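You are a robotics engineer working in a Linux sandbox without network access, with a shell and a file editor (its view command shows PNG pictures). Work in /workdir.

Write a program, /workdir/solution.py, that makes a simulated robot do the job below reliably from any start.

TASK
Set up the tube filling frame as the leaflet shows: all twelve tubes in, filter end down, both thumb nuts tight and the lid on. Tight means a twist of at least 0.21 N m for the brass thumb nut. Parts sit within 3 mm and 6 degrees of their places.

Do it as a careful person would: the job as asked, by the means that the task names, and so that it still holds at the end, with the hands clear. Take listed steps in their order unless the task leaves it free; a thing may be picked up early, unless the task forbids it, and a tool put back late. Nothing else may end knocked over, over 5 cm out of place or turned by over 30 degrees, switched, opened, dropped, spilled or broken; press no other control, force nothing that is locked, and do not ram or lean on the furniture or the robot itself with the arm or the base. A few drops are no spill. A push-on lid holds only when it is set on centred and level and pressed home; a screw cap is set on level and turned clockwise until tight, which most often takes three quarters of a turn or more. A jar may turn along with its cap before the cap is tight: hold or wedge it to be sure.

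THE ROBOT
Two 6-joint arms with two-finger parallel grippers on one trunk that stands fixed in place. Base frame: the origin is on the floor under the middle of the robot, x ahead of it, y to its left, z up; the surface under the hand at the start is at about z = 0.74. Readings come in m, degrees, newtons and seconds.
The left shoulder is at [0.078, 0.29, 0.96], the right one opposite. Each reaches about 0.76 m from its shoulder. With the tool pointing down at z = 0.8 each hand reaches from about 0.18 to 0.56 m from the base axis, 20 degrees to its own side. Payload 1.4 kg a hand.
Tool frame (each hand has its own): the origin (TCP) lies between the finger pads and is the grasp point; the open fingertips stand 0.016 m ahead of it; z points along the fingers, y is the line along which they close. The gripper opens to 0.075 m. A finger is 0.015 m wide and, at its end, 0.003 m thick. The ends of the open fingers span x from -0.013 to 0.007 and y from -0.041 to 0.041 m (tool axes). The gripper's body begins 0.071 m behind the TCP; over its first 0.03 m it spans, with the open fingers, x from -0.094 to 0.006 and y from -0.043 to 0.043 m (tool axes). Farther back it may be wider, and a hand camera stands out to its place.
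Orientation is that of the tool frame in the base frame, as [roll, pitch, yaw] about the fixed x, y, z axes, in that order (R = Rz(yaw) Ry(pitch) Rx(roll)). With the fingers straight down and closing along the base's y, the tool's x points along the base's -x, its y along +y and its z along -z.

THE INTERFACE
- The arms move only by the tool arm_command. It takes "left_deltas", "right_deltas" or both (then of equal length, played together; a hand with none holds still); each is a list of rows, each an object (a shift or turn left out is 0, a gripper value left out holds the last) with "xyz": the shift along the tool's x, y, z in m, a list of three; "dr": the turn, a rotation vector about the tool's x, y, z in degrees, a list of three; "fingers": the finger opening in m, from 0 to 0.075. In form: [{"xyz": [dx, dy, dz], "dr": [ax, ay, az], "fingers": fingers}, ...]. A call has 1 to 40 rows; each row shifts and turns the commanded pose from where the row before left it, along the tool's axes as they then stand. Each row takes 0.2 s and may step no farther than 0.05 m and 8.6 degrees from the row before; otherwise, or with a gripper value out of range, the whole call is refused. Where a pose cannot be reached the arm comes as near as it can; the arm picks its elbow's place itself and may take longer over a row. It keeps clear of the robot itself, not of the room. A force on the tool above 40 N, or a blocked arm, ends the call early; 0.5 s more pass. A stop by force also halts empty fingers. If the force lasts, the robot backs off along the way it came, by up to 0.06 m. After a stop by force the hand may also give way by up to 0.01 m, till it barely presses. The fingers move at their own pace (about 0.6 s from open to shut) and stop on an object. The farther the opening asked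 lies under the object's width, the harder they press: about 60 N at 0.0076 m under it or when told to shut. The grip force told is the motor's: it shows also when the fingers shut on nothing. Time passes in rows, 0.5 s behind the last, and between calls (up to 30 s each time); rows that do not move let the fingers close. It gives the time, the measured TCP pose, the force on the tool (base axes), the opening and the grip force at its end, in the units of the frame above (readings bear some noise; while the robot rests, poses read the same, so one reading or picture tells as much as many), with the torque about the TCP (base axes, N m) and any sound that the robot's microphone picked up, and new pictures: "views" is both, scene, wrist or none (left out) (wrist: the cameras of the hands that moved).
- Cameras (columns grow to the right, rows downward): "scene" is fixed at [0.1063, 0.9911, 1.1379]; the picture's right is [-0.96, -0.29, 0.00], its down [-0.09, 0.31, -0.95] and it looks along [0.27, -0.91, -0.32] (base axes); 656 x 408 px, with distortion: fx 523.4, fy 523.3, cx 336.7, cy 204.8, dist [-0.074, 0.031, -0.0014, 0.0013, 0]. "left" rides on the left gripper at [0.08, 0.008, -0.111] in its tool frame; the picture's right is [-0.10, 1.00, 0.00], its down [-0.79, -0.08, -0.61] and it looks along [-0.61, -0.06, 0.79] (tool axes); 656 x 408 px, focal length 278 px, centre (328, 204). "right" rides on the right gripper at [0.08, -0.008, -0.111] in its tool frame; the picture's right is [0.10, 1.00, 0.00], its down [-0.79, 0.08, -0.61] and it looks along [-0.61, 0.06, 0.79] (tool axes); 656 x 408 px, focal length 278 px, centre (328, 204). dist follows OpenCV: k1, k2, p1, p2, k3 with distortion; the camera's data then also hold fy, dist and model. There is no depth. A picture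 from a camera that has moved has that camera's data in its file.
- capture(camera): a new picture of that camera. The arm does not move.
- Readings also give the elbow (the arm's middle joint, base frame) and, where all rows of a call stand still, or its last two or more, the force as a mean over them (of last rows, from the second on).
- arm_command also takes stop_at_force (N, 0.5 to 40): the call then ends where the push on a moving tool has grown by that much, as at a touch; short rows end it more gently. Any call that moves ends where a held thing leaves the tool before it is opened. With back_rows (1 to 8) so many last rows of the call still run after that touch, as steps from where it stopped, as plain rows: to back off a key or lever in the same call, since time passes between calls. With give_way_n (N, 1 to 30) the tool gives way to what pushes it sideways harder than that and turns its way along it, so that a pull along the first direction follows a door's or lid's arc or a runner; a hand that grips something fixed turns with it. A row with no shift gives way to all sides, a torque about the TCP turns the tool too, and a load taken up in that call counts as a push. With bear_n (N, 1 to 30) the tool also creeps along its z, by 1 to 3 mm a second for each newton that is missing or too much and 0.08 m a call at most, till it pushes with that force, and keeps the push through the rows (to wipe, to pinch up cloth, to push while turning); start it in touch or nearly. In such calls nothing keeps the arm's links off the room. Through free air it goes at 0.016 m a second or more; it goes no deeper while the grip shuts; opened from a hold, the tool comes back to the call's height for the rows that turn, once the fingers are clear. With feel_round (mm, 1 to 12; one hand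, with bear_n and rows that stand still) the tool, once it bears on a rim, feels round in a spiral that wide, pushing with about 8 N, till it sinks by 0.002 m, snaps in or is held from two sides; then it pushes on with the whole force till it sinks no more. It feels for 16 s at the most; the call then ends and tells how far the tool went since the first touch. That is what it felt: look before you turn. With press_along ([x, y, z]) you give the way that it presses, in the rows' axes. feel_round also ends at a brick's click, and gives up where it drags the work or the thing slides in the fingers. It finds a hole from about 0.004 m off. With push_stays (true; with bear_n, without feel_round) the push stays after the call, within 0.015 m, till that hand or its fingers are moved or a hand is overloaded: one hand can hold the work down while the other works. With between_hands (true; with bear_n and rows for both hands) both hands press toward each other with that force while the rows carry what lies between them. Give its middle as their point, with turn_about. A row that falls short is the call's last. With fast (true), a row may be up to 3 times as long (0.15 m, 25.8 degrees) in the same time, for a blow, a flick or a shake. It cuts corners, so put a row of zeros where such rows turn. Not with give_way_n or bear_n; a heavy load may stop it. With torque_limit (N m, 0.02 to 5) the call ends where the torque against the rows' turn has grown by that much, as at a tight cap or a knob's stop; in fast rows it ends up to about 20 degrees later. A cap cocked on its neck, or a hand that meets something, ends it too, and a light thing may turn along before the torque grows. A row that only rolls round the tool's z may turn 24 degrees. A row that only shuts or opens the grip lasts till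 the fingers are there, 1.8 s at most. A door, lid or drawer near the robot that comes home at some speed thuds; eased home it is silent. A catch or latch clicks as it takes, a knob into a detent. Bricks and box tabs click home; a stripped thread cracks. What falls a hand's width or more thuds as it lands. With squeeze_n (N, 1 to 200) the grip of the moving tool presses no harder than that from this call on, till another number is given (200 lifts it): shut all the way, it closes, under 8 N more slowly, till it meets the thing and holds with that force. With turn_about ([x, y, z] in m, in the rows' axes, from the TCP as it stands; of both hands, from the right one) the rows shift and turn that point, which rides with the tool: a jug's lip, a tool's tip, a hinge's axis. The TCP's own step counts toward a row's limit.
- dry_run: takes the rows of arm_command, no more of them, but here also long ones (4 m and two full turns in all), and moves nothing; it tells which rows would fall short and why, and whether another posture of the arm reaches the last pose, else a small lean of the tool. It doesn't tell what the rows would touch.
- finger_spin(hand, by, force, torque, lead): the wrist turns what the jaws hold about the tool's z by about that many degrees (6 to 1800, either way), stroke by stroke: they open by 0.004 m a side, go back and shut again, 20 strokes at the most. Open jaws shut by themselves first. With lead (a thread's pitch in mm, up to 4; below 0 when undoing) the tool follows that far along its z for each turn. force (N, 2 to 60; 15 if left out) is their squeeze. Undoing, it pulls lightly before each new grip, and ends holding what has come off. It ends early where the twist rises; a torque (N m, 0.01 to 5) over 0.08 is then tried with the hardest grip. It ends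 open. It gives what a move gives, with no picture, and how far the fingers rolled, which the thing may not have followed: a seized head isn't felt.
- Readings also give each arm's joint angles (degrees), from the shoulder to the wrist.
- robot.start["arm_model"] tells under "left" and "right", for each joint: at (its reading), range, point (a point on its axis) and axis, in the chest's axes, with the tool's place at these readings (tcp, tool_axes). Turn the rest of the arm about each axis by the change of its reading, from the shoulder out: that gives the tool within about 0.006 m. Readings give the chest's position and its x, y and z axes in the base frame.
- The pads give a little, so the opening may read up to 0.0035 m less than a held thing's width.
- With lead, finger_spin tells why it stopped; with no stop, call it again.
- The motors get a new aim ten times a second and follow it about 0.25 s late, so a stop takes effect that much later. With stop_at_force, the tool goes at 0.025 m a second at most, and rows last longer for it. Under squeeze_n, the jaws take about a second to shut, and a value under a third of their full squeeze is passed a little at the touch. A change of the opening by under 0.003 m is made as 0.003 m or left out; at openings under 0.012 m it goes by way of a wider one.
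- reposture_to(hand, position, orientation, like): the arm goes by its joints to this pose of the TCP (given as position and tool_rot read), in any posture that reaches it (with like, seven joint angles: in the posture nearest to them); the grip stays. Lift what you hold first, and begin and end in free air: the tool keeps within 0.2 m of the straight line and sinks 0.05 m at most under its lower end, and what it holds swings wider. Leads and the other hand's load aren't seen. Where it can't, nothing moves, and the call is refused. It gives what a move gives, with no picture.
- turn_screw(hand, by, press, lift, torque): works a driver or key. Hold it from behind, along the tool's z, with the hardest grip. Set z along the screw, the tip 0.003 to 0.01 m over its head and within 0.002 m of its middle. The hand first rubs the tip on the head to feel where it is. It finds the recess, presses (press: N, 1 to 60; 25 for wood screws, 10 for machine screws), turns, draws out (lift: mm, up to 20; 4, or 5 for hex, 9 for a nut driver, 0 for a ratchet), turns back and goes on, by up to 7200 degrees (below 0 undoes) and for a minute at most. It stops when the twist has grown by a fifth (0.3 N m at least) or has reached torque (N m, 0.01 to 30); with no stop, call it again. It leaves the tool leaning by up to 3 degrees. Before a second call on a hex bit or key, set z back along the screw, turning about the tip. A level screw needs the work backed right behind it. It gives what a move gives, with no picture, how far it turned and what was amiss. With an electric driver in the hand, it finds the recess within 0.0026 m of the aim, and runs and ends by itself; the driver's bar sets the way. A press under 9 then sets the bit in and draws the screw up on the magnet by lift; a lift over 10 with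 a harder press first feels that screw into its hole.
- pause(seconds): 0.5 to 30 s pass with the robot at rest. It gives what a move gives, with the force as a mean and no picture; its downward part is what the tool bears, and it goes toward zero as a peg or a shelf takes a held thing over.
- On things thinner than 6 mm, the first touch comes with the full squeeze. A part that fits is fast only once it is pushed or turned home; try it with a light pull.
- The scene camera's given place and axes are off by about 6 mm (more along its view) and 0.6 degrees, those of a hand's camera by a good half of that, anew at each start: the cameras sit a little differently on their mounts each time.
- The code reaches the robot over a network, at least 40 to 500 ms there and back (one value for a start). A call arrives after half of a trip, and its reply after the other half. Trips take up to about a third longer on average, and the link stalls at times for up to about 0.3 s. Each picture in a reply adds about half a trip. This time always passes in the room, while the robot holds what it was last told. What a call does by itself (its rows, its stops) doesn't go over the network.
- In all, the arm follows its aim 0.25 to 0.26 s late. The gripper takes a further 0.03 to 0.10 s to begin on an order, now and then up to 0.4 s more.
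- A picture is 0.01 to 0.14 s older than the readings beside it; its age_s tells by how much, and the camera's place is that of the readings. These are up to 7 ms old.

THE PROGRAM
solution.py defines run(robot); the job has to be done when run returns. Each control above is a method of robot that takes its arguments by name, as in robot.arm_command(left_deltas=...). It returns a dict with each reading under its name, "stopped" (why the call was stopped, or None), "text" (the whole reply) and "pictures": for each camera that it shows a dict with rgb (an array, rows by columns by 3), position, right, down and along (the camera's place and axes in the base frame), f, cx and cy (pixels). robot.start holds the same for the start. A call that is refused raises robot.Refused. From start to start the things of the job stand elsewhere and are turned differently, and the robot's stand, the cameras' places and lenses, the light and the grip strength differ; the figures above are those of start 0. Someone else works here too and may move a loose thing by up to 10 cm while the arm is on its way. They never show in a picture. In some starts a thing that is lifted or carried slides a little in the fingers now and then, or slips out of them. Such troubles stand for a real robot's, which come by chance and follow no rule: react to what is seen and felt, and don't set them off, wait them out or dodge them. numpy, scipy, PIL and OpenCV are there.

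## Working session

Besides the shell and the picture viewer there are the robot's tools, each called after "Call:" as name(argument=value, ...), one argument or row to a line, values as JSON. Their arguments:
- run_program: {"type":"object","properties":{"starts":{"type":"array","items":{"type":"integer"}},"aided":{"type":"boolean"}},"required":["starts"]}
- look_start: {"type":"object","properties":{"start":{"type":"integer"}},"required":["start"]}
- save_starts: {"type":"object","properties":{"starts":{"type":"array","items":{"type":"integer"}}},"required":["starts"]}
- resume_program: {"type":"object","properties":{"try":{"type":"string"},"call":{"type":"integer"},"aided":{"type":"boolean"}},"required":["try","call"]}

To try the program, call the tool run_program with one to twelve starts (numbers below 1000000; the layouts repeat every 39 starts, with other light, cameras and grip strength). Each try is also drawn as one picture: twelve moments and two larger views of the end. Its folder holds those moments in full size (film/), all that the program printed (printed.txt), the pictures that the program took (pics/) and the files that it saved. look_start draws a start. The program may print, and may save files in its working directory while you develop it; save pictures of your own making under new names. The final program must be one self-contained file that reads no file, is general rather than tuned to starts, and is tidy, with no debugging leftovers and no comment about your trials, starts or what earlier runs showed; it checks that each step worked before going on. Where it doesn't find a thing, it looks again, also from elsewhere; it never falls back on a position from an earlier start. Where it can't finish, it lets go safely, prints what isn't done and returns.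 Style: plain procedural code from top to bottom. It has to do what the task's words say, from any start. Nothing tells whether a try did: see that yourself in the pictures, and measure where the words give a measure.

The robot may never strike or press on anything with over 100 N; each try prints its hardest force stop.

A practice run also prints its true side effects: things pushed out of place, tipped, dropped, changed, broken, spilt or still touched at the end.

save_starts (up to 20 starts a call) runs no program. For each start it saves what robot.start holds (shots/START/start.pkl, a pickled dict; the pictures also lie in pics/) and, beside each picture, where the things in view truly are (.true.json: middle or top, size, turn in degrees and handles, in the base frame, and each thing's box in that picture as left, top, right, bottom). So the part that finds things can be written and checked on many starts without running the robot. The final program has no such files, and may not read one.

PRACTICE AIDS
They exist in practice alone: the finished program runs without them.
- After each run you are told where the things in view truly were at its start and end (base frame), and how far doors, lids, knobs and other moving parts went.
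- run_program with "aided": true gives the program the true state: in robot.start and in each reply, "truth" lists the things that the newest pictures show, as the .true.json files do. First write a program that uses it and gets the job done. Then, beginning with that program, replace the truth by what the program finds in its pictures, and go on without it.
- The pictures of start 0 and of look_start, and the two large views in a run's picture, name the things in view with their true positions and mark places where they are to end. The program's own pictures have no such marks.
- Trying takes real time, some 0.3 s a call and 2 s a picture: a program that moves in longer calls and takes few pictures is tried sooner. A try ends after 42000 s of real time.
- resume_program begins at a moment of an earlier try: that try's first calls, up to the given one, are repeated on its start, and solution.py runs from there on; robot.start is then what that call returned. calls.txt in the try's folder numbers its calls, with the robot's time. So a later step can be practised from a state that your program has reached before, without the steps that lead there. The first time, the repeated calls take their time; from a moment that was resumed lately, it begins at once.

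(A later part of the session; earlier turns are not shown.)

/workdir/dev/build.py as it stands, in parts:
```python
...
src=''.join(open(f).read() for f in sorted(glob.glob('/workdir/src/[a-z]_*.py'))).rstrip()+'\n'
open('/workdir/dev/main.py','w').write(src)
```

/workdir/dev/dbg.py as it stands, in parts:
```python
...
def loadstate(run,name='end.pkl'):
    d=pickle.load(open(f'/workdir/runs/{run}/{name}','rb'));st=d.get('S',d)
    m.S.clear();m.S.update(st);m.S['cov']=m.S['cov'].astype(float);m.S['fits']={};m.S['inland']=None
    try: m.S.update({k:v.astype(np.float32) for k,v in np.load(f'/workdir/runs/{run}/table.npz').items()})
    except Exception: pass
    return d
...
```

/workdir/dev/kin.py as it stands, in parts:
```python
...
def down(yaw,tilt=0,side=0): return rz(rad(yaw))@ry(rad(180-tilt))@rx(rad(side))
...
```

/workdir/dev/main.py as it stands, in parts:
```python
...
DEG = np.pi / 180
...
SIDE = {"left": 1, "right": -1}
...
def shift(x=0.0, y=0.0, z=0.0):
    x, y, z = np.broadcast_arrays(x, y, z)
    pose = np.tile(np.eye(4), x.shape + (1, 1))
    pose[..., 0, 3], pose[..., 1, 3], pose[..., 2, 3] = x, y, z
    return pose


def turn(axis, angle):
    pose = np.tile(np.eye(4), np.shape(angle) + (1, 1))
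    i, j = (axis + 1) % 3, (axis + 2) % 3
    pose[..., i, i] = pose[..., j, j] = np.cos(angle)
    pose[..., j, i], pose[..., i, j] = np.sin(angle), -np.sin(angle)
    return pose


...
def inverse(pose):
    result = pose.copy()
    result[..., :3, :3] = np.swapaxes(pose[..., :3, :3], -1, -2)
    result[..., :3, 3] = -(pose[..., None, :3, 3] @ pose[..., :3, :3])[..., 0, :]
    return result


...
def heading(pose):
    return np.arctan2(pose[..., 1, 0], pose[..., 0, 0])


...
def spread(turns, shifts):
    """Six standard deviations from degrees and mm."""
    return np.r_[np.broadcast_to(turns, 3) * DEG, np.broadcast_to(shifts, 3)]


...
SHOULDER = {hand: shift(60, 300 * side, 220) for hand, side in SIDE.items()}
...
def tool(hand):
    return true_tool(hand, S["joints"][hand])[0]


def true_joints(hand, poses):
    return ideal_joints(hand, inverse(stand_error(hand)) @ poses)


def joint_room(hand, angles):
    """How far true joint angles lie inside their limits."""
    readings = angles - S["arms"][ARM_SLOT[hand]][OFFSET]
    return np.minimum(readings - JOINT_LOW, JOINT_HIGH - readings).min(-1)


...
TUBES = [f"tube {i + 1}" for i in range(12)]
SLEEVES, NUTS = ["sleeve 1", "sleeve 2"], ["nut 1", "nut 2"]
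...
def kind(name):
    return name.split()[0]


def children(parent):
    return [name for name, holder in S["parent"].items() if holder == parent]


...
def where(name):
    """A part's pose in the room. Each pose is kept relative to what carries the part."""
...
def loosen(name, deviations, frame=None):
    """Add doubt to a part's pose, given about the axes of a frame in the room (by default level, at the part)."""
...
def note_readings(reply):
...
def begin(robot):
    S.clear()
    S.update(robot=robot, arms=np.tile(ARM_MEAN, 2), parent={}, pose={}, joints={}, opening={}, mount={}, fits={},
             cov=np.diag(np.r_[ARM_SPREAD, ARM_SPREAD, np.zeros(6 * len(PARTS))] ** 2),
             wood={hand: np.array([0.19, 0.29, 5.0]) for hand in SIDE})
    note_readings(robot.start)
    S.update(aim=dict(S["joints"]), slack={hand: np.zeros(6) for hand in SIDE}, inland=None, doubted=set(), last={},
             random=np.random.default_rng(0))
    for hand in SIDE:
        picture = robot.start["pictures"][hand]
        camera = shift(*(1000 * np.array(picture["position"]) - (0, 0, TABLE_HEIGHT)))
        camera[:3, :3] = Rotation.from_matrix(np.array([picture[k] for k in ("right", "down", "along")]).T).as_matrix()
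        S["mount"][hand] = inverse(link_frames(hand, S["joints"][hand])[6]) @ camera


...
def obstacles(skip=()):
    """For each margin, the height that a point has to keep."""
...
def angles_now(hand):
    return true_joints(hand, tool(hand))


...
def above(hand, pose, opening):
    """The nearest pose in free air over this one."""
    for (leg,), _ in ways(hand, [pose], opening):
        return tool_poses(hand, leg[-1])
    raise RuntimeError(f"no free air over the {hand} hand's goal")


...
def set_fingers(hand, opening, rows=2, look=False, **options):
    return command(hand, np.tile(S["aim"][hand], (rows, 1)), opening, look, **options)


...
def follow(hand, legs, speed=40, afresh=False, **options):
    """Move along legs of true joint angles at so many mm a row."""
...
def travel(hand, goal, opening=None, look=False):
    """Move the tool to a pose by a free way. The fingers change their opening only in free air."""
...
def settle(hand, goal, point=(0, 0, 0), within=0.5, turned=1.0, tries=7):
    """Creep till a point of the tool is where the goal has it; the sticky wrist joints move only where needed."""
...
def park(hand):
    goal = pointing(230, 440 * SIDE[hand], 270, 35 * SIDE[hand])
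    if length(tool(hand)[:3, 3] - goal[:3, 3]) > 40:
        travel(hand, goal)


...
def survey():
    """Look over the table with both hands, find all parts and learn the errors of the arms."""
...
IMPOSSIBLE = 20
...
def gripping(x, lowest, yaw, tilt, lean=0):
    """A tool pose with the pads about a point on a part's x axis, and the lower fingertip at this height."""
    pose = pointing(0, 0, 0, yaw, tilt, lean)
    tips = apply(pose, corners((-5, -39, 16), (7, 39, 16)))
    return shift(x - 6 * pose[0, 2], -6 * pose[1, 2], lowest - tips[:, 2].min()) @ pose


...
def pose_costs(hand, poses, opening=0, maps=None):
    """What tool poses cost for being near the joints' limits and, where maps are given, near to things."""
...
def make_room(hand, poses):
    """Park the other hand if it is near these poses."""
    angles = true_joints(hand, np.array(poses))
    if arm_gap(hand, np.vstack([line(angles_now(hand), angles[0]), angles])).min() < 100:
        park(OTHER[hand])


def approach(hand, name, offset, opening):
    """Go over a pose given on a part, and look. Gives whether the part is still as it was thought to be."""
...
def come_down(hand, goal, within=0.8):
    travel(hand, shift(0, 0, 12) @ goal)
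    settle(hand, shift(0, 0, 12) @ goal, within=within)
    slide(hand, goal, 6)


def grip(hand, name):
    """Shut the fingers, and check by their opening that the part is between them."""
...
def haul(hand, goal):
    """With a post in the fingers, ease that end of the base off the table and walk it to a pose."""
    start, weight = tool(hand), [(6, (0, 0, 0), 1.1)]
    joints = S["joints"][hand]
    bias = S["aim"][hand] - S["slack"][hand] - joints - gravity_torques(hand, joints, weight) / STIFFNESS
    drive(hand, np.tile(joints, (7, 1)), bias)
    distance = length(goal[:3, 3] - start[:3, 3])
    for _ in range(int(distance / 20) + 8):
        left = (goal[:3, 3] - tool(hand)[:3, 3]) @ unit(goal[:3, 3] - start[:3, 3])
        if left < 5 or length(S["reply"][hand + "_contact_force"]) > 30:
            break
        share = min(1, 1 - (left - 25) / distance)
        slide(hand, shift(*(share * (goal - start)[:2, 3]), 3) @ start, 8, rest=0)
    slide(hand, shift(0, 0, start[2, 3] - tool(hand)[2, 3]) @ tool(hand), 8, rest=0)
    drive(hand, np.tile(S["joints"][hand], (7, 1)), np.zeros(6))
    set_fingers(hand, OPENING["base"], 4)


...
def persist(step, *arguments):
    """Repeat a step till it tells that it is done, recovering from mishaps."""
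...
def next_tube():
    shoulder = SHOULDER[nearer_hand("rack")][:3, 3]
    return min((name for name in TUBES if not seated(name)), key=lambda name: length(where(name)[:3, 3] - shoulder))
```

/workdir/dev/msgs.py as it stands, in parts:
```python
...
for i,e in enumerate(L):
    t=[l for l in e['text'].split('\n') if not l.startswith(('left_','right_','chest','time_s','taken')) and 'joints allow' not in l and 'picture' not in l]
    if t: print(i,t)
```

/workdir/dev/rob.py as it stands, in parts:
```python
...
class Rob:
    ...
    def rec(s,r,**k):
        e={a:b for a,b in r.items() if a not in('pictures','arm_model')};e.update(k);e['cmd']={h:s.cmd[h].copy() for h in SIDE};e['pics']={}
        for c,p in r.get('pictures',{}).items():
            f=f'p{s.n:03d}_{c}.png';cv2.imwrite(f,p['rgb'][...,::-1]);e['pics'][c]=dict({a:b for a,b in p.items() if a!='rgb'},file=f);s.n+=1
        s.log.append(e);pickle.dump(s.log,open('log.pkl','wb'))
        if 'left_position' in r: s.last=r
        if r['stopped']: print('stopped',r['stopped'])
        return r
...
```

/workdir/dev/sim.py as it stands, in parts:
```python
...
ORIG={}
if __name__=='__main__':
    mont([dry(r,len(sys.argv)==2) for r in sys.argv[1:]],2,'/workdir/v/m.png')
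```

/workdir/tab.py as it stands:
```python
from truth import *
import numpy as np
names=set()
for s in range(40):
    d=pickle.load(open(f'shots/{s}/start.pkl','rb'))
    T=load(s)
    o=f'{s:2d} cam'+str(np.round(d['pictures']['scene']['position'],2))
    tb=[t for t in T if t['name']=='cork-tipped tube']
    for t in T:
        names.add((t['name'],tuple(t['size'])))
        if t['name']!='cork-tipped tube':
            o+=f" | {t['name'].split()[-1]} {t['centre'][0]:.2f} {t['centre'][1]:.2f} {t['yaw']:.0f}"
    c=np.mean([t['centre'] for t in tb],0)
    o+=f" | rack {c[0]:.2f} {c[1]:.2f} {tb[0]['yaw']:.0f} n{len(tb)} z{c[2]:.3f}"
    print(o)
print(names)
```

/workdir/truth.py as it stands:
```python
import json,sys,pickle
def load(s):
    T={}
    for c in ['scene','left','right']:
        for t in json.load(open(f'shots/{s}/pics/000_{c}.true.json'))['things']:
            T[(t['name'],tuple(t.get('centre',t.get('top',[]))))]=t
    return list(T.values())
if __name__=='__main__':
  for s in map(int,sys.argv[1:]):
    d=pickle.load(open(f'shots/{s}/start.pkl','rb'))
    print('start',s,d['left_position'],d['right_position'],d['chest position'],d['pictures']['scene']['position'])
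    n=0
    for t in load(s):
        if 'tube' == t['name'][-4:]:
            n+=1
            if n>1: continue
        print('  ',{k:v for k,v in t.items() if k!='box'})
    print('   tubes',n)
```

```bash
cd /workdir; cat > src/h_end.py <<'EOF'


# ---------------------------------------------------------------- nuts, lid and the whole job

NUT_HOME, PITCH, STROKE_OPENING, TWIST = 134, 2, 39, 0.3


def stroke_plan(name):
    """The longest clockwise turn that a hand can give a nut: its cost, the hand, and the tool's poses about the nut."""
    maps, centre, plans = obstacles([name]), shift(*where(name)[:3, 3]), [(np.inf, None, None)]
    for hand, tilt in itertools.product(SIDE, (0, 8, 16, 25, 35)):
        azimuth = np.arctan2(*(centre - SHOULDER[hand])[1::-1, 3])
        tools = turn(2, azimuth + np.arange(100, -101, -5) * DEG) @ gripping(0, 16.5, 0, tilt)
        good = ((pose_costs(hand, centre @ tools, STROKE_OPENING, maps) < IMPOSSIBLE)
                & (joint_room(hand, true_joints(hand, centre @ tools)) > 3 * DEG))
        longest = max(np.split(np.arange(len(good)), np.flatnonzero(~good)), key=len)[1:]
        if len(longest) > 6:
            plans.append((30 / len(longest) + tilt / 40, hand, tools[longest]))
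    return min(plans, key=lambda plan: plan[0])


def stroke(hand, name, tools):
    """Grip a nut and turn it. Gives whether the twist stopped the hand."""
    def sweep(some):
        return [np.vstack([angles_now(hand), true_joints(hand, shift(*where(name)[:3, 3]) @ some)])]

    settle(hand, shift(*where(name)[:3, 3]) @ tools[0], within=1)
    grip(hand, name)
    tight, start = False, tool(hand)
    try:
        follow(hand, sweep(tools[1:]), torque_limit=TWIST)
    except RuntimeError:
        tight = "torque" in (S["reply"]["stopped"] or "")
    set_fingers(hand, STROKE_OPENING, 3)
    turned = (heading(start) - heading(tool(hand)) + 0.5) % (2 * np.pi) - 0.5
    S["pose"][name][2, 3] = max(NUT_HOME, S["pose"][name][2, 3] - PITCH * turned / (2 * np.pi))
    loosen(name, spread(0, (0, 0, 0.7)))
    observe(follow(hand, sweep(tools[max(0, int(turned / (5 * DEG)) - 1)::-1]), look=True, rest=2))
    return tight


def tighten(name):
    """Screw a nut down. Gives whether it is tight on the tray."""
    _, hand, tools = stroke_plan(name)
    if hand is None:
        raise RuntimeError("no hand can turn the nut")
    first = shift(*where(name)[:3, 3]) @ tools[0]
    make_room(hand, shift(*where(name)[:3, 3]) @ tools)
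    if not approach(hand, name, inverse(where(name)) @ first, STROKE_OPENING):
        return False
    come_down(hand, shift(*where(name)[:3, 3]) @ tools[0])
    for _ in range(4 + 5 * 72 // len(tools)):
        if stroke(hand, name, tools) and S["pose"][name][2, 3] < NUT_HOME + 1.5:
            travel(hand, above(hand, tool(hand), STROKE_OPENING))
            return True
    raise RuntimeError("the nut doesn't come tight")


def assemble(done):
    """Do the leaflet's steps, and note each one that is done."""
    if "survey" not in done:
        survey()
        done.append("survey")
    for step in STEPS[len(done):]:
        if step == "base":
            persist(station_base)
        elif step.startswith("tight"):
            persist(tighten, step[6:])
        else:
            persist(advance, next_tube() if kind(step) == "tube" else step)
        done.append(step)


STEPS = ["survey", "base", "pad", "block"] + TUBES + SLEEVES + ["tray"] + NUTS + ["tight " + n for n in NUTS] + ["lid"]


def run(robot):
    begin(robot)
    done = []
    try:
        assemble(done)
    except RuntimeError as mishap:
        print("Giving up:", mishap, "- not done:", ", ".join(STEPS[len(done):]))
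    for hand in SIDE:
        park(hand)
EOF
cat > dev/harness.py <<'EOF'
"""dev wrapper: logs calls, snapshots the state at each picture, traces functions"""
import pickle,shutil,time,sys,importlib.util,traceback,numpy as np,cv2,os,glob
np.set_printoptions(precision=1,suppress=True,linewidth=200)
TRUE={'filling frame base':'base','red rubber pad':'pad','white tube block':'block','black sleeve':'sleeve','cork-tipped tube':'tube','funnel tray':'tray','yellow lid':'lid','brass thumb nut':'nut','wooden tube rack':'rack'}
class Proxy:
    def __init__(s,robot,m): s.r=robot;s.m=m;s.n=0;s.start=robot.start;s.Refused=robot.Refused;s.f=open('log.pkl','wb');s.t=0
    def __getattr__(s,k):
        def call(**a):
            r=getattr(s.r,k)(**a);s.n+=1;s.t=r.get('time_s',s.t)
            pickle.dump(dict(n=s.n,call=k,args=a,reply={x:y for x,y in r.items() if x not in('pictures','arm_model')},aim=dict(s.m.S['aim']),slack=dict(s.m.S['slack'])),s.f);s.f.flush()
            odd=[l for l in r.get('text','').split('\n') if l and not l.startswith(('left_','right_','chest','time_s','taken','truth')) and 'joints allow' not in l and 'picture' not in l and 'camera' not in l]
            if odd: s.m.trace('  !',' | '.join(odd)[:260])
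            return r
        return call
def state(m): 
    S=m.S;return {k:(S[k].astype(np.float32) if k=='cov' else S[k]) for k in S if k not in('robot','fits','ground','inland','chances','reply','views')}
def brief(a):
    if isinstance(a,np.ndarray):
        if a.shape==(4,4): return f'<{a[0,3]:.0f},{a[1,3]:.0f},{a[2,3]:.0f}>'
        return np.array2string(a,precision=1) if a.size<5 else f'#{len(a)}'
    if isinstance(a,dict): return '{}' if 'shown' not in a else ''
    if isinstance(a,(list,tuple)): return '('+','.join(brief(x) for x in a[:4])+')'
    if callable(a): return getattr(a,'__name__','f')
    if isinstance(a,(float,np.floating)): return f'{a:.1f}'
    return str(a)
TRACED='persist pick put_in_frame put_on_table tow haul thread line_up let_go locate search tighten stroke watch_over recover grip forget detect tow_or_clear'.split()
def load(robot,src='/workdir/dev/main.py'):
    shutil.copy(src,'main_used.py');sp=importlib.util.spec_from_file_location('main','main_used.py');m=importlib.util.module_from_spec(sp);sp.loader.exec_module(m)
    P=Proxy(robot,m);tf=open('trace.txt','w');os.makedirs('snap',exist_ok=True);os.makedirs('ck',exist_ok=True);m.count=0;depth=[0]
    def trace(*a): print(f'c{P.n} p{m.count} t{P.t:.0f}',' '*depth[0],*a,file=tf,flush=True)
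    m.trace=trace;mv=m.make_view
    def make_view(hand,pic):
        m.count+=1;cv2.imwrite(f'snap/{m.count:03d}.png',pic['rgb'][...,::-1])
        pickle.dump(dict(S=state(m),hand=hand,call=P.n,pic={k:v for k,v in pic.items() if k!='rgb'},truth=m.S['reply'].get('truth')),open(f'snap/{m.count:03d}.pkl','wb'))
        return mv(hand,pic)
    m.make_view=make_view;mt=m.map_table
    def map_table(v):
        mt(v);np.savez_compressed('table.npz',**{k:m.S[k].astype(np.float16) for k in('ground','inland','chances')})
    m.map_table=map_table
    def wrap(name):
        f=getattr(m,name)
        def g(*a,**k):
            if name=='detect' and not m.S.get('surveyed'): return f(*a,**k)
            trace(name,*[brief(x) for x in a]);depth[0]+=1
            if name=='persist': m.S['surveyed']=1;pickle.dump(dict(S=state(m),done=list(m.done)),open(f'ck/{P.n}.pkl','wb'))
            try: r=f(*a,**k)
            except RuntimeError as e:
                if not getattr(e,'told',0): trace('RAISE',e);e.told=1
                raise
            finally: depth[0]-=1
            if name in('grip','haul','stroke'): h=a[0];R=m.S['reply'];trace(' =',r,f"open {m.S['opening'][h]:.1f} grip {R[h+'_finger_force']} F",R[h+'_contact_force'],'T',R[h+'_torque'])
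            if name=='detect': trace(' =',round(r,2))
            return r
        g.__name__=name;setattr(m,name,g)
    for n in TRACED:
        if hasattr(m,n): wrap(n)
    ob=m.observe
    def observe(v):
        r=ob(v);sh=lambda s:' '.join(sorted(n.replace(' ','').replace('tube','t').replace('sleeve','s') for n in s))
        bad=set(m.S['pose'])-v['shown']-v['hidden'];held=''
        for h in m.SIDE:
            for n in m.children(h):
                held+=f" held {n} {'ok' if n in v['shown'] else 'hid' if n in v['hidden'] else 'BAD'} {brief(m.where(n)[:3,3])}"
        trace(' see',v['hand'][0],len(v['shown']),'bad:',sh(bad),held);return r
    m.observe=observe
    m.done=[]
    return m,P
def save(m,name='end.pkl'): pickle.dump(state(m),open(name,'wb'))
def restore(m,P,run,call):
    d=pickle.load(open(f'/workdir/runs/{run}/ck/{call}.pkl','rb'));m.S.clear();m.S.update(d['S']);m.S.update(robot=P,fits={},cov=m.S['cov'].astype(float))
    shutil.copy(f'/workdir/runs/{run}/table.npz','table.npz');m.S.update({k:v.astype(np.float32) for k,v in np.load('table.npz').items()})
    m.note_readings(P.start);m.done[:]=d['done'];P.n=call
def job(robot,upto=None,resume=None,before=None):
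    m,P=load(robot)
    if resume: restore(m,P,*resume)
    else: m.begin(P)
    if upto: m.STEPS=m.STEPS[:m.STEPS.index(upto)+1]
    m.print=lambda *a:m.trace('PRINT',*a)
    try:
        if before: before(m,P)
        m.assemble(m.done)
    except RuntimeError as e: print('FAILED',e)
    except Exception: print(traceback.format_exc()[-900:])
    save(m);print('done to',m.done[-1:],P.n,'calls',round(P.t),'s',round(time.process_time()),'cpu',sum('Trying' in l for l in open('trace.txt')),'retries')
    return m,P
EOF
cat > solution.py <<'EOF'
import sys;sys.path.insert(0,'/workdir/dev')
import harness
def run(robot):
    harness.job(robot,'tube 2')
EOF
cd dev; python3 -c "import build"; python3 sim.py 023_start80 2>&1 | tail -5; cd ..; python3 tab.py 2>/dev/null | head -45
```

```text
023_start80 17s 299c stage:lnut 1 tow:base48 st1.6 tow:pad24 l:pad(drop29) l:block r:sleeve 1 l:sleeve 2 r:tray l:nut 1 l40 r:nut 2 l40 r:lid
 0 cam[0.11 0.99 1.14] | base 0.39 -0.01 -179 | pad 0.57 0.36 -100 | block 0.45 0.34 -98 | sleeve 0.40 0.16 71 | rack 0.31 0.27 -81 n12 z0.796
 1 cam[0.08 1.3  1.25] | base 0.41 0.12 -12 | pad 0.62 0.27 -90 | block 0.45 0.40 -99 | sleeve 0.43 -0.29 18 | rack 0.31 0.32 -81 n12 z0.796
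 2 cam[-0.07  0.94  1.11] | base 0.38 0.16 88 | pad 0.58 0.44 -89 | block 0.50 0.48 -90 | sleeve 0.43 -0.27 -169 | rack 0.34 0.45 -113 n12 z0.796
 3 cam[0.07 1.32 1.27] | base 0.53 0.09 -93 | pad 0.65 0.33 94 | block 0.50 0.41 -79 | sleeve 0.44 0.14 148 | rack 0.35 0.37 -85 n12 z0.796
 4 cam[0.3  0.99 1.27] | base 0.64 0.13 167 | pad 0.73 0.43 -73 | block 0.61 0.44 -90 | sleeve 0.56 -0.03 75 | rack 0.50 0.35 -92 n12 z0.796
 5 cam[-0.24  1.36  1.14] | base 0.53 0.08 -166 | pad 0.66 0.51 90 | block 0.50 0.44 -101 | sleeve 0.43 0.20 -142 | rack 0.37 0.44 -97 n12 z0.796
 6 cam[0.06 0.92 1.08] | base 0.49 -0.17 -90 | pad 0.61 0.31 -93 | block 0.52 0.27 -87 | sleeve 0.37 -0.45 -99 | rack 0.37 0.22 -84 n12 z0.796
 7 cam[-0.07 -0.86  1.24] | base 0.56 -0.04 -2 | pad 0.70 0.21 84 | block 0.55 0.28 -89 | sleeve 0.41 0.07 148 | rack 0.39 0.22 -96 n12 z0.796
 8 cam[-0.2  -1.21  1.35] | base 0.53 -0.07 169 | pad 0.64 0.14 100 | block 0.50 0.45 -101 | sleeve 0.46 -0.21 173 | rack 0.39 0.19 -90 n12 z0.796
 9 cam[-0.01  0.86  1.24] | base 0.50 0.00 -100 | pad 0.59 0.33 -82 | block 0.45 0.29 -84 | sleeve 0.30 -0.20 42 | rack 0.30 0.30 -84 n12 z0.796
10 cam[0.08 0.88 1.17] | base 0.52 -0.00 -87 | pad 0.66 0.32 101 | block 0.48 0.31 -91 | sleeve 0.44 -0.06 -76 | rack 0.33 0.20 -91 n12 z0.796
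11 cam[-0.01 -0.79  1.16] | base 0.52 0.05 -173 | pad 0.61 0.26 -68 | block 0.49 0.37 -90 | sleeve 0.38 -0.23 75 | rack 0.38 0.35 -93 n12 z0.796
12 cam[-0.07 -1.07  1.38] | base 0.57 -0.08 3 | pad 0.72 0.27 -89 | block 0.60 0.23 -101 | sleeve 0.40 0.05 55 | rack 0.47 0.22 -98 n12 z0.796
13 cam[ 0.3  -0.76  1.12] | base 0.47 0.21 11 | pad 0.64 0.47 -92 | block 0.50 0.50 -98 | sleeve 0.67 0.07 93 | rack 0.37 0.45 -75 n12 z0.796
14 cam[-0.94  2.44  1.64] | base 0.59 0.10 -105 | pad 0.78 0.49 137 | block 0.59 0.44 -84 | sleeve 0.51 -0.15 -138 | sleeve 0.70 -0.09 109 | rack 0.47 0.39 -79 n11 z0.796
15 cam[ 0.28 -1.04  1.08] | base 0.42 0.06 19 | pad 0.69 0.28 73 | block 0.44 0.38 92 | sleeve 0.52 -0.10 65 | rack 0.33 0.27 -81 n12 z0.796
16 cam[0.05 1.31 1.34] | base 0.52 0.16 -12 | pad 0.64 0.48 -40 | block 0.47 0.40 -93 | sleeve 0.30 0.10 101 | rack 0.34 0.39 -101 n12 z0.796
17 cam[ 0.04 -0.85  1.07] | base 0.52 -0.11 71 | pad 0.67 0.32 -73 | block 0.54 0.27 -90 | sleeve 0.56 0.10 119 | rack 0.43 0.26 -72 n12 z0.796
18 cam[-0.21  1.23  1.37] | base 0.57 0.11 -112 | pad 0.56 0.42 111 | block 0.43 0.45 -88 | sleeve 0.26 -0.08 -121 | rack 0.32 0.31 -76 n12 z0.796
19 cam[0.27 0.88 1.26] | base 0.49 0.03 47 | pad 0.63 0.33 -103 | block 0.50 0.33 -98 | sleeve 0.61 -0.17 111 | rack 0.40 0.28 -91 n12 z0.796
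20 cam[ 0.18 -0.74  1.18] | base 0.61 0.11 -174 | pad 0.66 0.41 106 | block 0.55 0.21 179 | sleeve 0.42 0.07 -29 | rack 0.47 0.41 -76 n12 z0.796
21 cam[-0.09  0.96  1.12] | base 0.51 0.14 157 | pad 0.61 0.41 -85 | block 0.45 0.44 -80 | sleeve 0.30 -0.04 45 | rack 0.30 0.34 -97 n12 z0.796
22 cam[0.13 1.16 1.38] | base 0.53 0.10 175 | pad 0.75 0.29 -76 | block 0.62 0.33 -80 | sleeve 0.47 -0.06 -36 | rack 0.46 0.28 -105 n12 z0.796
23 cam[ 0.16 -0.95  1.09] | base 0.36 -0.04 172 | pad 0.58 0.26 90 | block 0.46 0.25 -96 | sleeve 0.36 -0.30 100 | rack 0.31 0.19 -89 n12 z0.796
24 cam[-0.09  1.3   1.37] | base 0.55 0.11 -71 | pad 0.64 0.48 -96 | block 0.47 0.49 105 | sleeve 0.39 0.01 174 | rack 0.30 0.31 -77 n12 z0.796
25 cam[ 0.3  -0.13  1.82] | base 0.58 0.19 9 | pad 0.70 0.45 91 | block 0.60 0.40 -87 | sleeve 0.63 0.10 -79 | rack 0.49 0.38 -74 n12 z0.796
26 cam[ 0.02 -0.65  1.07] | base 0.59 0.24 171 | pad 0.72 0.50 62 | block 0.55 0.47 -92 | sleeve 0.58 0.12 46 | rack 0.45 0.44 -93 n12 z0.796
27 cam[0.   0.94 1.13] | base 0.53 0.07 -10 | pad 0.67 0.40 77 | block 0.56 0.40 -94 | sleeve 0.44 0.19 -9 | rack 0.44 0.35 -81 n12 z0.796
28 cam[-0.12 -1.66  1.54] | base 0.49 -0.06 -75 | pad 0.67 0.27 92 | block 0.50 0.28 -101 | sleeve 0.62 -0.03 -44 | rack 0.36 0.22 -93 n12 z0.796
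29 cam[ 0.3  -0.79  1.23] | base 0.41 -0.21 87 | pad 0.63 0.10 90 | block 0.48 0.57 25 | sleeve 0.54 0.16 177 | rack 0.39 0.27 -87 n12 z0.796
30 cam[0.09 0.89 1.22] | base 0.51 -0.00 -100 | pad 0.66 0.27 78 | block 0.52 0.34 -103 | sleeve 0.35 0.01 116 | rack 0.36 0.26 -80 n12 z0.796
31 cam[ 0.25 -0.87  1.19] | base 0.59 0.00 164 | pad 0.76 0.23 -91 | block 0.64 0.27 -93 | sleeve 0.69 -0.29 73 | rack 0.53 0.23 -93 n12 z0.796
32 cam[-0.22 -1.6   1.18] | base 0.57 0.02 -90 | pad 0.72 0.25 -88 | block 0.57 0.34 -100 | sleeve 0.59 -0.28 81 | rack 0.40 0.26 -86 n12 z0.796
33 cam[0.29 1.11 1.16] | base 0.58 0.06 -57 | pad 0.71 0.43 97 | block 0.55 0.44 70 | sleeve 0.65 -0.13 71 | rack 0.39 0.35 -71 n12 z0.796
34 cam[0.22 1.03 1.25] | base 0.51 0.19 26 | pad 0.62 0.48 87 | block 0.50 0.46 -103 | sleeve 0.34 0.27 36 | rack 0.34 0.44 -93 n12 z0.796
35 cam[0.13 1.05 1.08] | base 0.49 0.11 -75 | pad 0.76 0.42 93 | block 0.51 0.46 -84 | sleeve 0.59 -0.14 61 | rack 0.41 0.38 -95 n12 z0.796
36 cam[0.3  0.96 1.06] | base 0.55 -0.00 -72 | pad 0.78 0.22 -112 | block 0.64 0.34 -84 | sleeve 0.44 -0.04 52 | rack 0.50 0.27 -98 n12 z0.796
37 cam[ 0.17 -1.04  1.19] | base 0.58 -0.07 -128 | pad 0.76 0.20 -96 | block 0.60 0.25 -96 | sleeve 0.41 -0.40 -19 | rack 0.45 0.21 -83 n12 z0.796
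38 cam[-0.14 -1.21  1.25] | base 0.56 -0.08 73 | pad 0.71 0.29 -113 | block 0.53 0.35 -92 | sleeve 0.38 -0.06 42 | rack 0.41 0.12 -85 n12 z0.796
39 cam[ 0.06 -0.82  1.07] | base 0.39 -0.01 -179 | pad 0.57 0.36 -100 | block 0.45 0.34 -98 | sleeve 0.40 0.16 71 | rack 0.31 0.27 -81 n12 z0.796
{('red rubber pad', (0.256, 0.056, 0.008)), ('black sleeve', (0.022, 0.022, 0.071)), ('white tube block', (0.256, 0.056, 0.03)), ('cork-tipped tube', (0.008, 0.008, 0.1)), ('filling frame base', (0.27, 0.08, 0.151))}
```

Call:
run_program(
  starts=[1,9,23,80],
  aided=true,
)

```text
start 1: the program ran to its end; ended at 142 s after 52 calls; force stops 5, the hardest at 46 N; side effects: hw frame is still touched; picture: runs/024_start1/film.png
truly, at the start (base frame, m): filling frame base middle [0.406, 0.12, 0.816], turned -12.0 degrees; red rubber pad middle [0.622, 0.271, 0.744], turned -90.0 degrees; white tube block middle [0.449, 0.402, 0.755], turned -99.0 degrees; cork-tipped tube middle [0.318, 0.404, 0.796], turned -81.0 degrees; cork-tipped tube middle [0.323, 0.372, 0.796], turned -81.0 degrees; cork-tipped tube middle [0.328, 0.341, 0.796], turned -81.0 degrees; cork-tipped tube middle [0.332, 0.309, 0.796], turned -81.0 degrees; cork-tipped tube middle [0.337, 0.277, 0.796], turned -81.0 degrees; cork-tipped tube middle [0.342, 0.246, 0.796], turned -81.0 degrees; cork-tipped tube middle [0.282, 0.398, 0.796], turned -81.0 degrees; cork-tipped tube middle [0.287, 0.367, 0.796], turned -81.0 degrees; cork-tipped tube middle [0.292, 0.335, 0.796], turned -81.0 degrees; cork-tipped tube middle [0.297, 0.304, 0.796], turned -81.0 degrees; cork-tipped tube middle [0.302, 0.272, 0.796], turned -81.0 degrees; cork-tipped tube middle [0.306, 0.24, 0.796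], turned -81.0 degrees; black sleeve middle [0.427, -0.294, 0.775], turned 18.0 degrees
truly, at the end (base frame, m): filling frame base middle [0.406, 0.12, 0.816], turned -12.0 degrees; red rubber pad middle [0.622, 0.271, 0.744], turned -90.0 degrees; white tube block middle [0.449, 0.402, 0.755], turned -99.0 degrees; cork-tipped tube middle [0.318, 0.404, 0.796], turned -81.0 degrees; cork-tipped tube middle [0.323, 0.372, 0.796], turned -81.0 degrees; cork-tipped tube middle [0.328, 0.341, 0.796], turned -81.0 degrees; cork-tipped tube middle [0.332, 0.309, 0.796], turned -81.0 degrees; cork-tipped tube middle [0.337, 0.277, 0.796], turned -81.0 degrees; cork-tipped tube middle [0.342, 0.246, 0.796], turned -81.0 degrees; cork-tipped tube middle [0.282, 0.398, 0.796], turned -81.0 degrees; cork-tipped tube middle [0.287, 0.367, 0.796], turned -81.0 degrees; cork-tipped tube middle [0.292, 0.335, 0.796], turned -81.0 degrees; cork-tipped tube middle [0.297, 0.304, 0.796], turned -81.0 degrees; cork-tipped tube middle [0.302, 0.272, 0.796], turned -81.0 degrees; cork-tipped tube middle [0.306, 0.24, 0.796], turned -81.0 degrees; black sleeve middle [0.492, -0.368, 0.775], turned 79.0 degrees
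FAILED stopped in row 1 (right hand): the force on the tool passed its limit at 43 N (the readings are from after the stop); the commanded pose is now the measured one
done to ['survey'] 52 calls 142 s 26 cpu 5 retries

start 9: the program ran to its end; ended at 178 s after 61 calls; force stops 5, the hardest at 42 N; side effects: none; picture: runs/024_start9/film.png
truly, at the start (base frame, m): filling frame base middle [0.5, 0.003, 0.816], turned -100.0 degrees; red rubber pad middle [0.587, 0.328, 0.744], turned -82.0 degrees; white tube block middle [0.447, 0.29, 0.755], turned -84.0 degrees; cork-tipped tube middle [0.308, 0.383, 0.796], turned -84.0 degrees; cork-tipped tube middle [0.311, 0.351, 0.796], turned -84.0 degrees; cork-tipped tube middle [0.314, 0.319, 0.796], turned -84.0 degrees; cork-tipped tube middle [0.317, 0.287, 0.796], turned -84.0 degrees; cork-tipped tube middle [0.32, 0.255, 0.796], turned -84.0 degrees; cork-tipped tube middle [0.323, 0.223, 0.796], turned -84.0 degrees; cork-tipped tube middle [0.272, 0.379, 0.796], turned -84.0 degrees; cork-tipped tube middle [0.275, 0.347, 0.796], turned -84.0 degrees; cork-tipped tube middle [0.278, 0.315, 0.796], turned -84.0 degrees; cork-tipped tube middle [0.281, 0.284, 0.796], turned -84.0 degrees; cork-tipped tube middle [0.284, 0.252, 0.796], turned -84.0 degrees; cork-tipped tube middle [0.287, 0.22, 0.796], turned -84.0 degrees; black sleeve middle [0.296, -0.202, 0.775], turned 42.0 degrees
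truly, at the end (base frame, m): filling frame base middle [0.5, 0.003, 0.816], turned -100.0 degrees; red rubber pad middle [0.587, 0.328, 0.744], turned -82.0 degrees; white tube block middle [0.447, 0.29, 0.755], turned -84.0 degrees; cork-tipped tube middle [0.308, 0.383, 0.796], turned -84.0 degrees; cork-tipped tube middle [0.311, 0.351, 0.796], turned -84.0 degrees; cork-tipped tube middle [0.314, 0.319, 0.796], turned -84.0 degrees; cork-tipped tube middle [0.317, 0.287, 0.796], turned -84.0 degrees; cork-tipped tube middle [0.32, 0.255, 0.796], turned -84.0 degrees; cork-tipped tube middle [0.323, 0.223, 0.796], turned -84.0 degrees; cork-tipped tube middle [0.272, 0.379, 0.796], turned -84.0 degrees; cork-tipped tube middle [0.275, 0.347, 0.796], turned -84.0 degrees; cork-tipped tube middle [0.278, 0.315, 0.796], turned -84.0 degrees; cork-tipped tube middle [0.281, 0.284, 0.796], turned -84.0 degrees; cork-tipped tube middle [0.284, 0.252, 0.796], turned -84.0 degrees; cork-tipped tube middle [0.287, 0.22, 0.796], turned -84.0 degrees; black sleeve middle [0.296, -0.202, 0.775], turned 42.0 degrees
FAILED stopped in row 7 (right hand): the force on the tool passed its limit at 40 N (the readings are from after the stop); the commanded pose is now the measured one
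done to ['survey'] 61 calls 178 s 34 cpu 5 retries

start 23: the program ran to its end; ended at 519 s after 365 calls; force stops 2, the hardest at 46 N; side effects: none; picture: runs/024_start23/film.png
truly, at the start (base frame, m): filling frame base middle [0.364, -0.036, 0.816], turned 172.0 degrees; red rubber pad middle [0.584, 0.262, 0.744], turned 90.0 degrees; white tube block middle [0.456, 0.254, 0.755], turned -96.0 degrees; cork-tipped tube middle [0.325, 0.27, 0.796], turned -89.0 degrees; cork-tipped tube middle [0.326, 0.238, 0.796], turned -89.0 degrees; cork-tipped tube middle [0.327, 0.206, 0.796], turned -89.0 degrees; cork-tipped tube middle [0.327, 0.174, 0.796], turned -89.0 degrees; cork-tipped tube middle [0.328, 0.142, 0.796], turned -89.0 degrees; cork-tipped tube middle [0.328, 0.11, 0.796], turned -89.0 degrees; cork-tipped tube middle [0.289, 0.27, 0.796], turned -89.0 degrees; cork-tipped tube middle [0.29, 0.238, 0.796], turned -89.0 degrees; cork-tipped tube middle [0.291, 0.206, 0.796], turned -89.0 degrees; cork-tipped tube middle [0.291, 0.174, 0.796], turned -89.0 degrees; cork-tipped tube middle [0.292, 0.142, 0.796], turned -89.0 degrees; cork-tipped tube middle [0.292, 0.11, 0.796], turned -89.0 degrees; black sleeve middle [0.365, -0.305, 0.775], turned 100.0 degrees
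truly, at the end (base frame, m): filling frame base middle [0.364, -0.036, 0.816], turned 172.0 degrees; red rubber pad middle [0.364, -0.037, 0.76], turned 172.0 degrees; white tube block middle [0.364, -0.037, 0.779], turned -8.0 degrees; cork-tipped tube middle [0.328, 0.269, 0.796], turned -90.0 degrees; cork-tipped tube middle [0.328, 0.238, 0.796], turned -89.0 degrees; cork-tipped tube middle [0.328, 0.206, 0.796], turned -89.0 degrees; cork-tipped tube middle [0.329, 0.173, 0.796], turned -89.0 degrees; cork-tipped tube middle [0.329, 0.141, 0.796], turned -89.0 degrees; cork-tipped tube middle [0.329, 0.109, 0.796], turned -89.0 degrees; cork-tipped tube middle [0.432, -0.06, 0.814], turned -67.0 degrees; cork-tipped tube middle [0.436, -0.032, 0.814], turned -83.0 degrees; cork-tipped tube middle [0.292, 0.205, 0.796], turned -90.0 degrees; cork-tipped tube middle [0.293, 0.173, 0.796], turned -89.0 degrees; cork-tipped tube middle [0.293, 0.141, 0.796], turned -89.0 degrees; cork-tipped tube middle [0.293, 0.109, 0.796], turned -89.0 degrees; black sleeve middle [0.365, -0.305, 0.775], turned 100.0 degrees
Traceback (most recent call last):
  File "/workdir/dev/harness.py", line 81, in job
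    m.assemble(m.done)
    ~~~~~~~~~~^^^^^^^^
  File "/workdir/runs/024_start23/main_used.py", line 2015, in assemble
    persist(advance, next_tube() if kind(step) == "tube" else step)
    ~~~~~~~^^^^^^^^^^^^^^^^^^^^^^^^^^^^^^^^^^^^^^^^^^^^^^^^^^^^^^^^
  File "/workdir/dev/harness.py", line 46, in g
    try: r=f(*a,**k)
           ~^^^^^^^^
  File "/workdir/runs/024_start23/main_used.py", line 1933, in persist
    if step(*arguments):
       ~~~~^^^^^^^^^^^^
  File "/workdir/runs/024_start23/main_used.py", line 1896, in advance
    hand = carrier(name)
  File "/workdir/runs/024_start23/main_used.py", line 857, in carrier
    return name if name is None or name in SIDE else carrier(S["parent"][name])
                                                             ~~~~~~~~~~~^^^^^^
KeyError: 'tube 10'

done to ['tube 1'] 365 calls 518 s 33 cpu 6 retries

start 80: the program ran to its end; ended at 181 s after 69 calls; force stops 5, the hardest at 47 N; side effects: hw frame is still touched; picture: runs/024_start80/film.png
truly, at the start (base frame, m): filling frame base middle [0.384, 0.164, 0.816], turned 88.0 degrees; red rubber pad middle [0.585, 0.437, 0.744], turned -89.0 degrees; white tube block middle [0.504, 0.476, 0.755], turned -90.0 degrees; cork-tipped tube middle [0.387, 0.512, 0.796], turned -113.0 degrees; cork-tipped tube middle [0.374, 0.483, 0.796], turned -113.0 degrees; cork-tipped tube middle [0.362, 0.454, 0.796], turned -113.0 degrees; cork-tipped tube middle [0.349, 0.424, 0.796], turned -113.0 degrees; cork-tipped tube middle [0.336, 0.395, 0.796], turned -113.0 degrees; cork-tipped tube middle [0.324, 0.365, 0.796], turned -113.0 degrees; cork-tipped tube middle [0.354, 0.527, 0.796], turned -113.0 degrees; cork-tipped tube middle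 [0.341, 0.497, 0.796], turned -113.0 degrees; cork-tipped tube middle [0.328, 0.468, 0.796], turned -113.0 degrees; cork-tipped tube middle [0.316, 0.439, 0.796], turned -113.0 degrees; cork-tipped tube middle [0.303, 0.409, 0.796], turned -113.0 degrees; cork-tipped tube middle [0.291, 0.38, 0.796], turned -113.0 degrees; black sleeve middle [0.433, -0.269, 0.775], turned -169.0 degrees
truly, at the end (base frame, m): filling frame base middle [0.389, 0.164, 0.818], turned 88.0 degrees; red rubber pad middle [0.585, 0.437, 0.744], turned -89.0 degrees; white tube block middle [0.504, 0.476, 0.755], turned -90.0 degrees; cork-tipped tube middle [0.387, 0.512, 0.796], turned -113.0 degrees; cork-tipped tube middle [0.374, 0.483, 0.796], turned -113.0 degrees; cork-tipped tube middle [0.362, 0.454, 0.796], turned -113.0 degrees; cork-tipped tube middle [0.349, 0.424, 0.796], turned -113.0 degrees; cork-tipped tube middle [0.336, 0.395, 0.796], turned -113.0 degrees; cork-tipped tube middle [0.324, 0.365, 0.796], turned -113.0 degrees; cork-tipped tube middle [0.354, 0.527, 0.796], turned -113.0 degrees; cork-tipped tube middle [0.341, 0.497, 0.796], turned -113.0 degrees; cork-tipped tube middle [0.328, 0.468, 0.796], turned -113.0 degrees; cork-tipped tube middle [0.316, 0.439, 0.796], turned -113.0 degrees; cork-tipped tube middle [0.303, 0.409, 0.796], turned -113.0 degrees; cork-tipped tube middle [0.291, 0.38, 0.796], turned -113.0 degrees; black sleeve middle [0.433, -0.269, 0.775], turned -169.0 degrees
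FAILED stopped in row 1 (right hand): the force on the tool passed its limit at 42 N (the readings are from after the stop); the commanded pose is now the measured one
done to ['survey'] 69 calls 181 s 31 cpu 5 retries
```

```bash
cd /workdir/runs; for s in 1 9 80; do echo == $s; cut -c1-190 024_start$s/trace.txt | head -34; done
```

```text
== 1
c17 p16 t60  persist station_base
c17 p16 t60   tow_or_clear base ((112,[-0.7 -0.7],#5)) ()
c17 p16 t60    tow base 112 [-0.7 -0.7] #5
c18 p17 t77      see r 12 bad: t3 
c21 p17 t84       ! stops so far: 1, the hardest at 42 N | stopped in row 8 (right hand): the force on the tool passed its limit at 42 N (the readings are from after the stop); the commanded
c21 p17 t84     RAISE stopped in row 8 (right hand): the force on the tool passed its limit at 42 N (the readings are from after the stop); the commanded pose is now the measured one
c21 p17 t84   PRINT Trying again: stopped in row 8 (right hand): the force on the tool passed its limit at 42 N (the readings are from after the stop); the commanded pose is now the measured
c21 p17 t84   recover
c22 p17 t85      ! stops so far: 1, the hardest at 42 N
c23 p17 t86      ! stops so far: 1, the hardest at 42 N
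c23 p17 t86   tow_or_clear base ((112,[-0.7 -0.7],#5)) ()
c23 p17 t86    tow base 112 [-0.7 -0.7] #5
c24 p17 t91       ! stops so far: 1, the hardest at 42 N
c24 p18 t91      see r 10 bad: t3 t4 t5 
c25 p18 t93       ! stops so far: 1, the hardest at 42 N
c26 p18 t94       ! stops so far: 1, the hardest at 42 N
c27 p18 t96       ! stops so far: 1, the hardest at 42 N
c28 p18 t97       ! stops so far: 2, the hardest at 42 N | stopped in row 2 (right hand): the force on the tool passed its limit at 42 N (the readings are from after the stop); the commanded
c28 p18 t97     RAISE stopped in row 2 (right hand): the force on the tool passed its limit at 42 N (the readings are from after the stop); the commanded pose is now the measured one
c28 p18 t97   PRINT Trying again: stopped in row 2 (right hand): the force on the tool passed its limit at 42 N (the readings are from after the stop); the commanded pose is now the measured
c28 p18 t97   recover
c29 p18 t98      ! stops so far: 2, the hardest at 42 N
c30 p18 t100      ! stops so far: 2, the hardest at 42 N
c30 p18 t100   tow_or_clear base ((112,[-0.7 -0.7],#5)) ()
c30 p18 t100    tow base 112 [-0.7 -0.7] #5
c31 p18 t104       ! stops so far: 2, the hardest at 42 N
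c31 p19 t104      see r 12 bad: t3 
c32 p19 t106       ! stops so far: 2, the hardest at 42 N
c33 p19 t107       ! stops so far: 2, the hardest at 42 N
c34 p19 t109       ! stops so far: 2, the hardest at 42 N
c35 p19 t110       ! stops so far: 3, the hardest at 46 N | stopped in row 1 (right hand): the force on the tool passed its limit at 46 N (the readings are from after the stop); the commande
c35 p19 t110     RAISE stopped in row 1 (right hand): the force on the tool passed its limit at 46 N (the readings are from after the stop); the commanded pose is now the measured one
c35 p19 t110   PRINT Trying again: stopped in row 1 (right hand): the force on the tool passed its limit at 46 N (the readings are from after the stop); the commanded pose is now the measure
c35 p19 t110   recover
== 9
c17 p16 t60  persist station_base
c17 p16 t60   tow_or_clear base ((-112,[-0.3 -1. ],#3),(-112,[-1.   0.3],#15),(112,[-0.9  0.5],#9)) (lid)
c17 p16 t60    pick right lid <-0,0,28>
c19 p17 t81      see r 8 bad: t1 t10 t12 t3 t5 t7 t8 t9 
c25 p17 t88     grip right lid
c26 p17 t92      = None open 18.9 grip 17.7 F [-1.4, -2.7, 1.4] T [0.12, 0.0, -0.06]
c28 p18 t96      see r 10 bad: t10 t12 t5 t7 t8 t9  held lid ok [357.6   2.7  90. ]
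c28 p18 t96    put_on_table right lid {} #550
c30 p19 t107      see r 2 bad:   held lid ok [ 380.7 -528.    90.8]
c33 p19 t112     let_go right lid None <381,-528,0> #6
c35 p20 t116       see r 2 bad:  
c35 p20 t116   tow_or_clear base ((-112,[-0.3 -1. ],#3),(-112,[-1.   0.3],#15),(112,[-0.9  0.5],#9)) ()
c35 p20 t116    tow base -112 [-0.3 -1. ] #3
c37 p21 t126      see r 5 bad: t10 t11 t12 t2 t3 t4 t5 t6 t7 t8 t9 
c41 p21 t132       ! stops so far: 1, the hardest at 42 N | stopped in row 3 (right hand): the force on the tool passed its limit at 42 N (the readings are from after the stop); the commande
c41 p21 t132     RAISE stopped in row 3 (right hand): the force on the tool passed its limit at 42 N (the readings are from after the stop); the commanded pose is now the measured one
c41 p21 t132   PRINT Trying again: stopped in row 3 (right hand): the force on the tool passed its limit at 42 N (the readings are from after the stop); the commanded pose is now the measure
c41 p21 t132   recover
c42 p21 t133      ! stops so far: 1, the hardest at 42 N
c43 p21 t135      ! stops so far: 1, the hardest at 42 N
c43 p21 t135   tow_or_clear base ((-112,[-0.3 -1. ],#3),(-112,[-1.   0.3],#15),(112,[-0.9  0.5],#9)) ()
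c43 p21 t135    tow base -112 [-0.3 -1. ] #3
c44 p21 t139       ! stops so far: 1, the hardest at 42 N
c44 p22 t139      see r 5 bad: t10 t11 t12 t2 t3 t4 t5 t6 t7 t8 t9 
c45 p22 t142       ! stops so far: 2, the hardest at 42 N | stopped in row 8 (right hand): the force on the tool passed its limit at 40 N (the readings are from after the stop); the commande
c45 p22 t142     RAISE stopped in row 8 (right hand): the force on the tool passed its limit at 40 N (the readings are from after the stop); the commanded pose is now the measured one
c45 p22 t142   PRINT Trying again: stopped in row 8 (right hand): the force on the tool passed its limit at 40 N (the readings are from after the stop); the commanded pose is now the measure
c45 p22 t142   recover
c46 p22 t143      ! stops so far: 2, the hardest at 42 N
c47 p22 t145      ! stops so far: 2, the hardest at 42 N
c47 p22 t145   tow_or_clear base ((-112,[-0.3 -1. ],#3),(-112,[-1.   0.3],#15),(112,[-0.9  0.5],#9)) ()
c47 p22 t145    tow base -112 [-0.3 -1. ] #3
c48 p22 t150       ! stops so far: 2, the hardest at 42 N
c48 p23 t150      see r 5 bad: t10 t11 t12 t2 t3 t4 t5 t6 t7 t8 t9 
== 80
c17 p16 t62  persist station_base
c17 p16 t62   tow_or_clear base ((-112,[-0.7 -0.7],#5)) (nut 1)
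c17 p16 t62    pick left nut 1 <-1,-1,32>
c19 p17 t82      see l 5 bad:  
c25 p17 t90     grip left nut 1
c26 p17 t93      = None open 27.4 grip 15.7 F [0.5, -0.9, 2.4] T [0.06, 0.03, 0.08]
c28 p18 t97      see l 4 bad:   held nut 1 ok [355.4 -11.1  91.3]
c28 p18 t97    put_on_table left nut 1 {} #550
c29 p19 t102      see l 5 bad:   held nut 1 ok [544.  122.   93.1]
c31 p19 t106     let_go left nut 1 None <543,120,0> #6
c33 p20 t110      detect ({}) base <0,0,0> [380.2 160.5] 130
c33 p20 t110       = 0
c33 p20 t110       see l 4 bad: base 
c33 p20 t110   tow_or_clear base ((-112,[-0.5 -0.9],#7)) ()
c33 p20 t110    tow base -112 [-0.5 -0.9] #7
c35 p21 t121      see r 11 bad: t10 t12 t3 t4 t5 t6 t8 
c39 p21 t128       ! stops so far: 1, the hardest at 42 N | stopped in row 3 (right hand): the force on the tool passed its limit at 42 N (the readings are from after the stop); the commande
c39 p21 t128     RAISE stopped in row 3 (right hand): the force on the tool passed its limit at 42 N (the readings are from after the stop); the commanded pose is now the measured one
c39 p21 t128   PRINT Trying again: stopped in row 3 (right hand): the force on the tool passed its limit at 42 N (the readings are from after the stop); the commanded pose is now the measure
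c39 p21 t128   recover
c40 p21 t129      ! stops so far: 1, the hardest at 42 N
c41 p21 t131      ! stops so far: 1, the hardest at 42 N
c41 p21 t131   tow_or_clear base ((-112,[-0.5 -0.9],#7)) ()
c41 p21 t131    tow base -112 [-0.5 -0.9] #7
c42 p21 t134       ! stops so far: 1, the hardest at 42 N
c42 p22 t134      see r 13 bad: t10 t3 t4 t6 t8 
c43 p22 t137       ! stops so far: 2, the hardest at 42 N | stopped in row 8 (right hand): the force on the tool passed its limit at 40 N (the readings are from after the stop); the commande
c43 p22 t137     RAISE stopped in row 8 (right hand): the force on the tool passed its limit at 40 N (the readings are from after the stop); the commanded pose is now the measured one
c43 p22 t137   PRINT Trying again: stopped in row 8 (right hand): the force on the tool passed its limit at 40 N (the readings are from after the stop); the commanded pose is now the measure
c43 p22 t137   recover
c44 p22 t138      ! stops so far: 2, the hardest at 42 N
c45 p22 t140      ! stops so far: 2, the hardest at 42 N
c45 p22 t140   tow_or_clear base ((-112,[-0.5 -0.9],#7)) ()
c45 p22 t140    tow base -112 [-0.5 -0.9] #7
```

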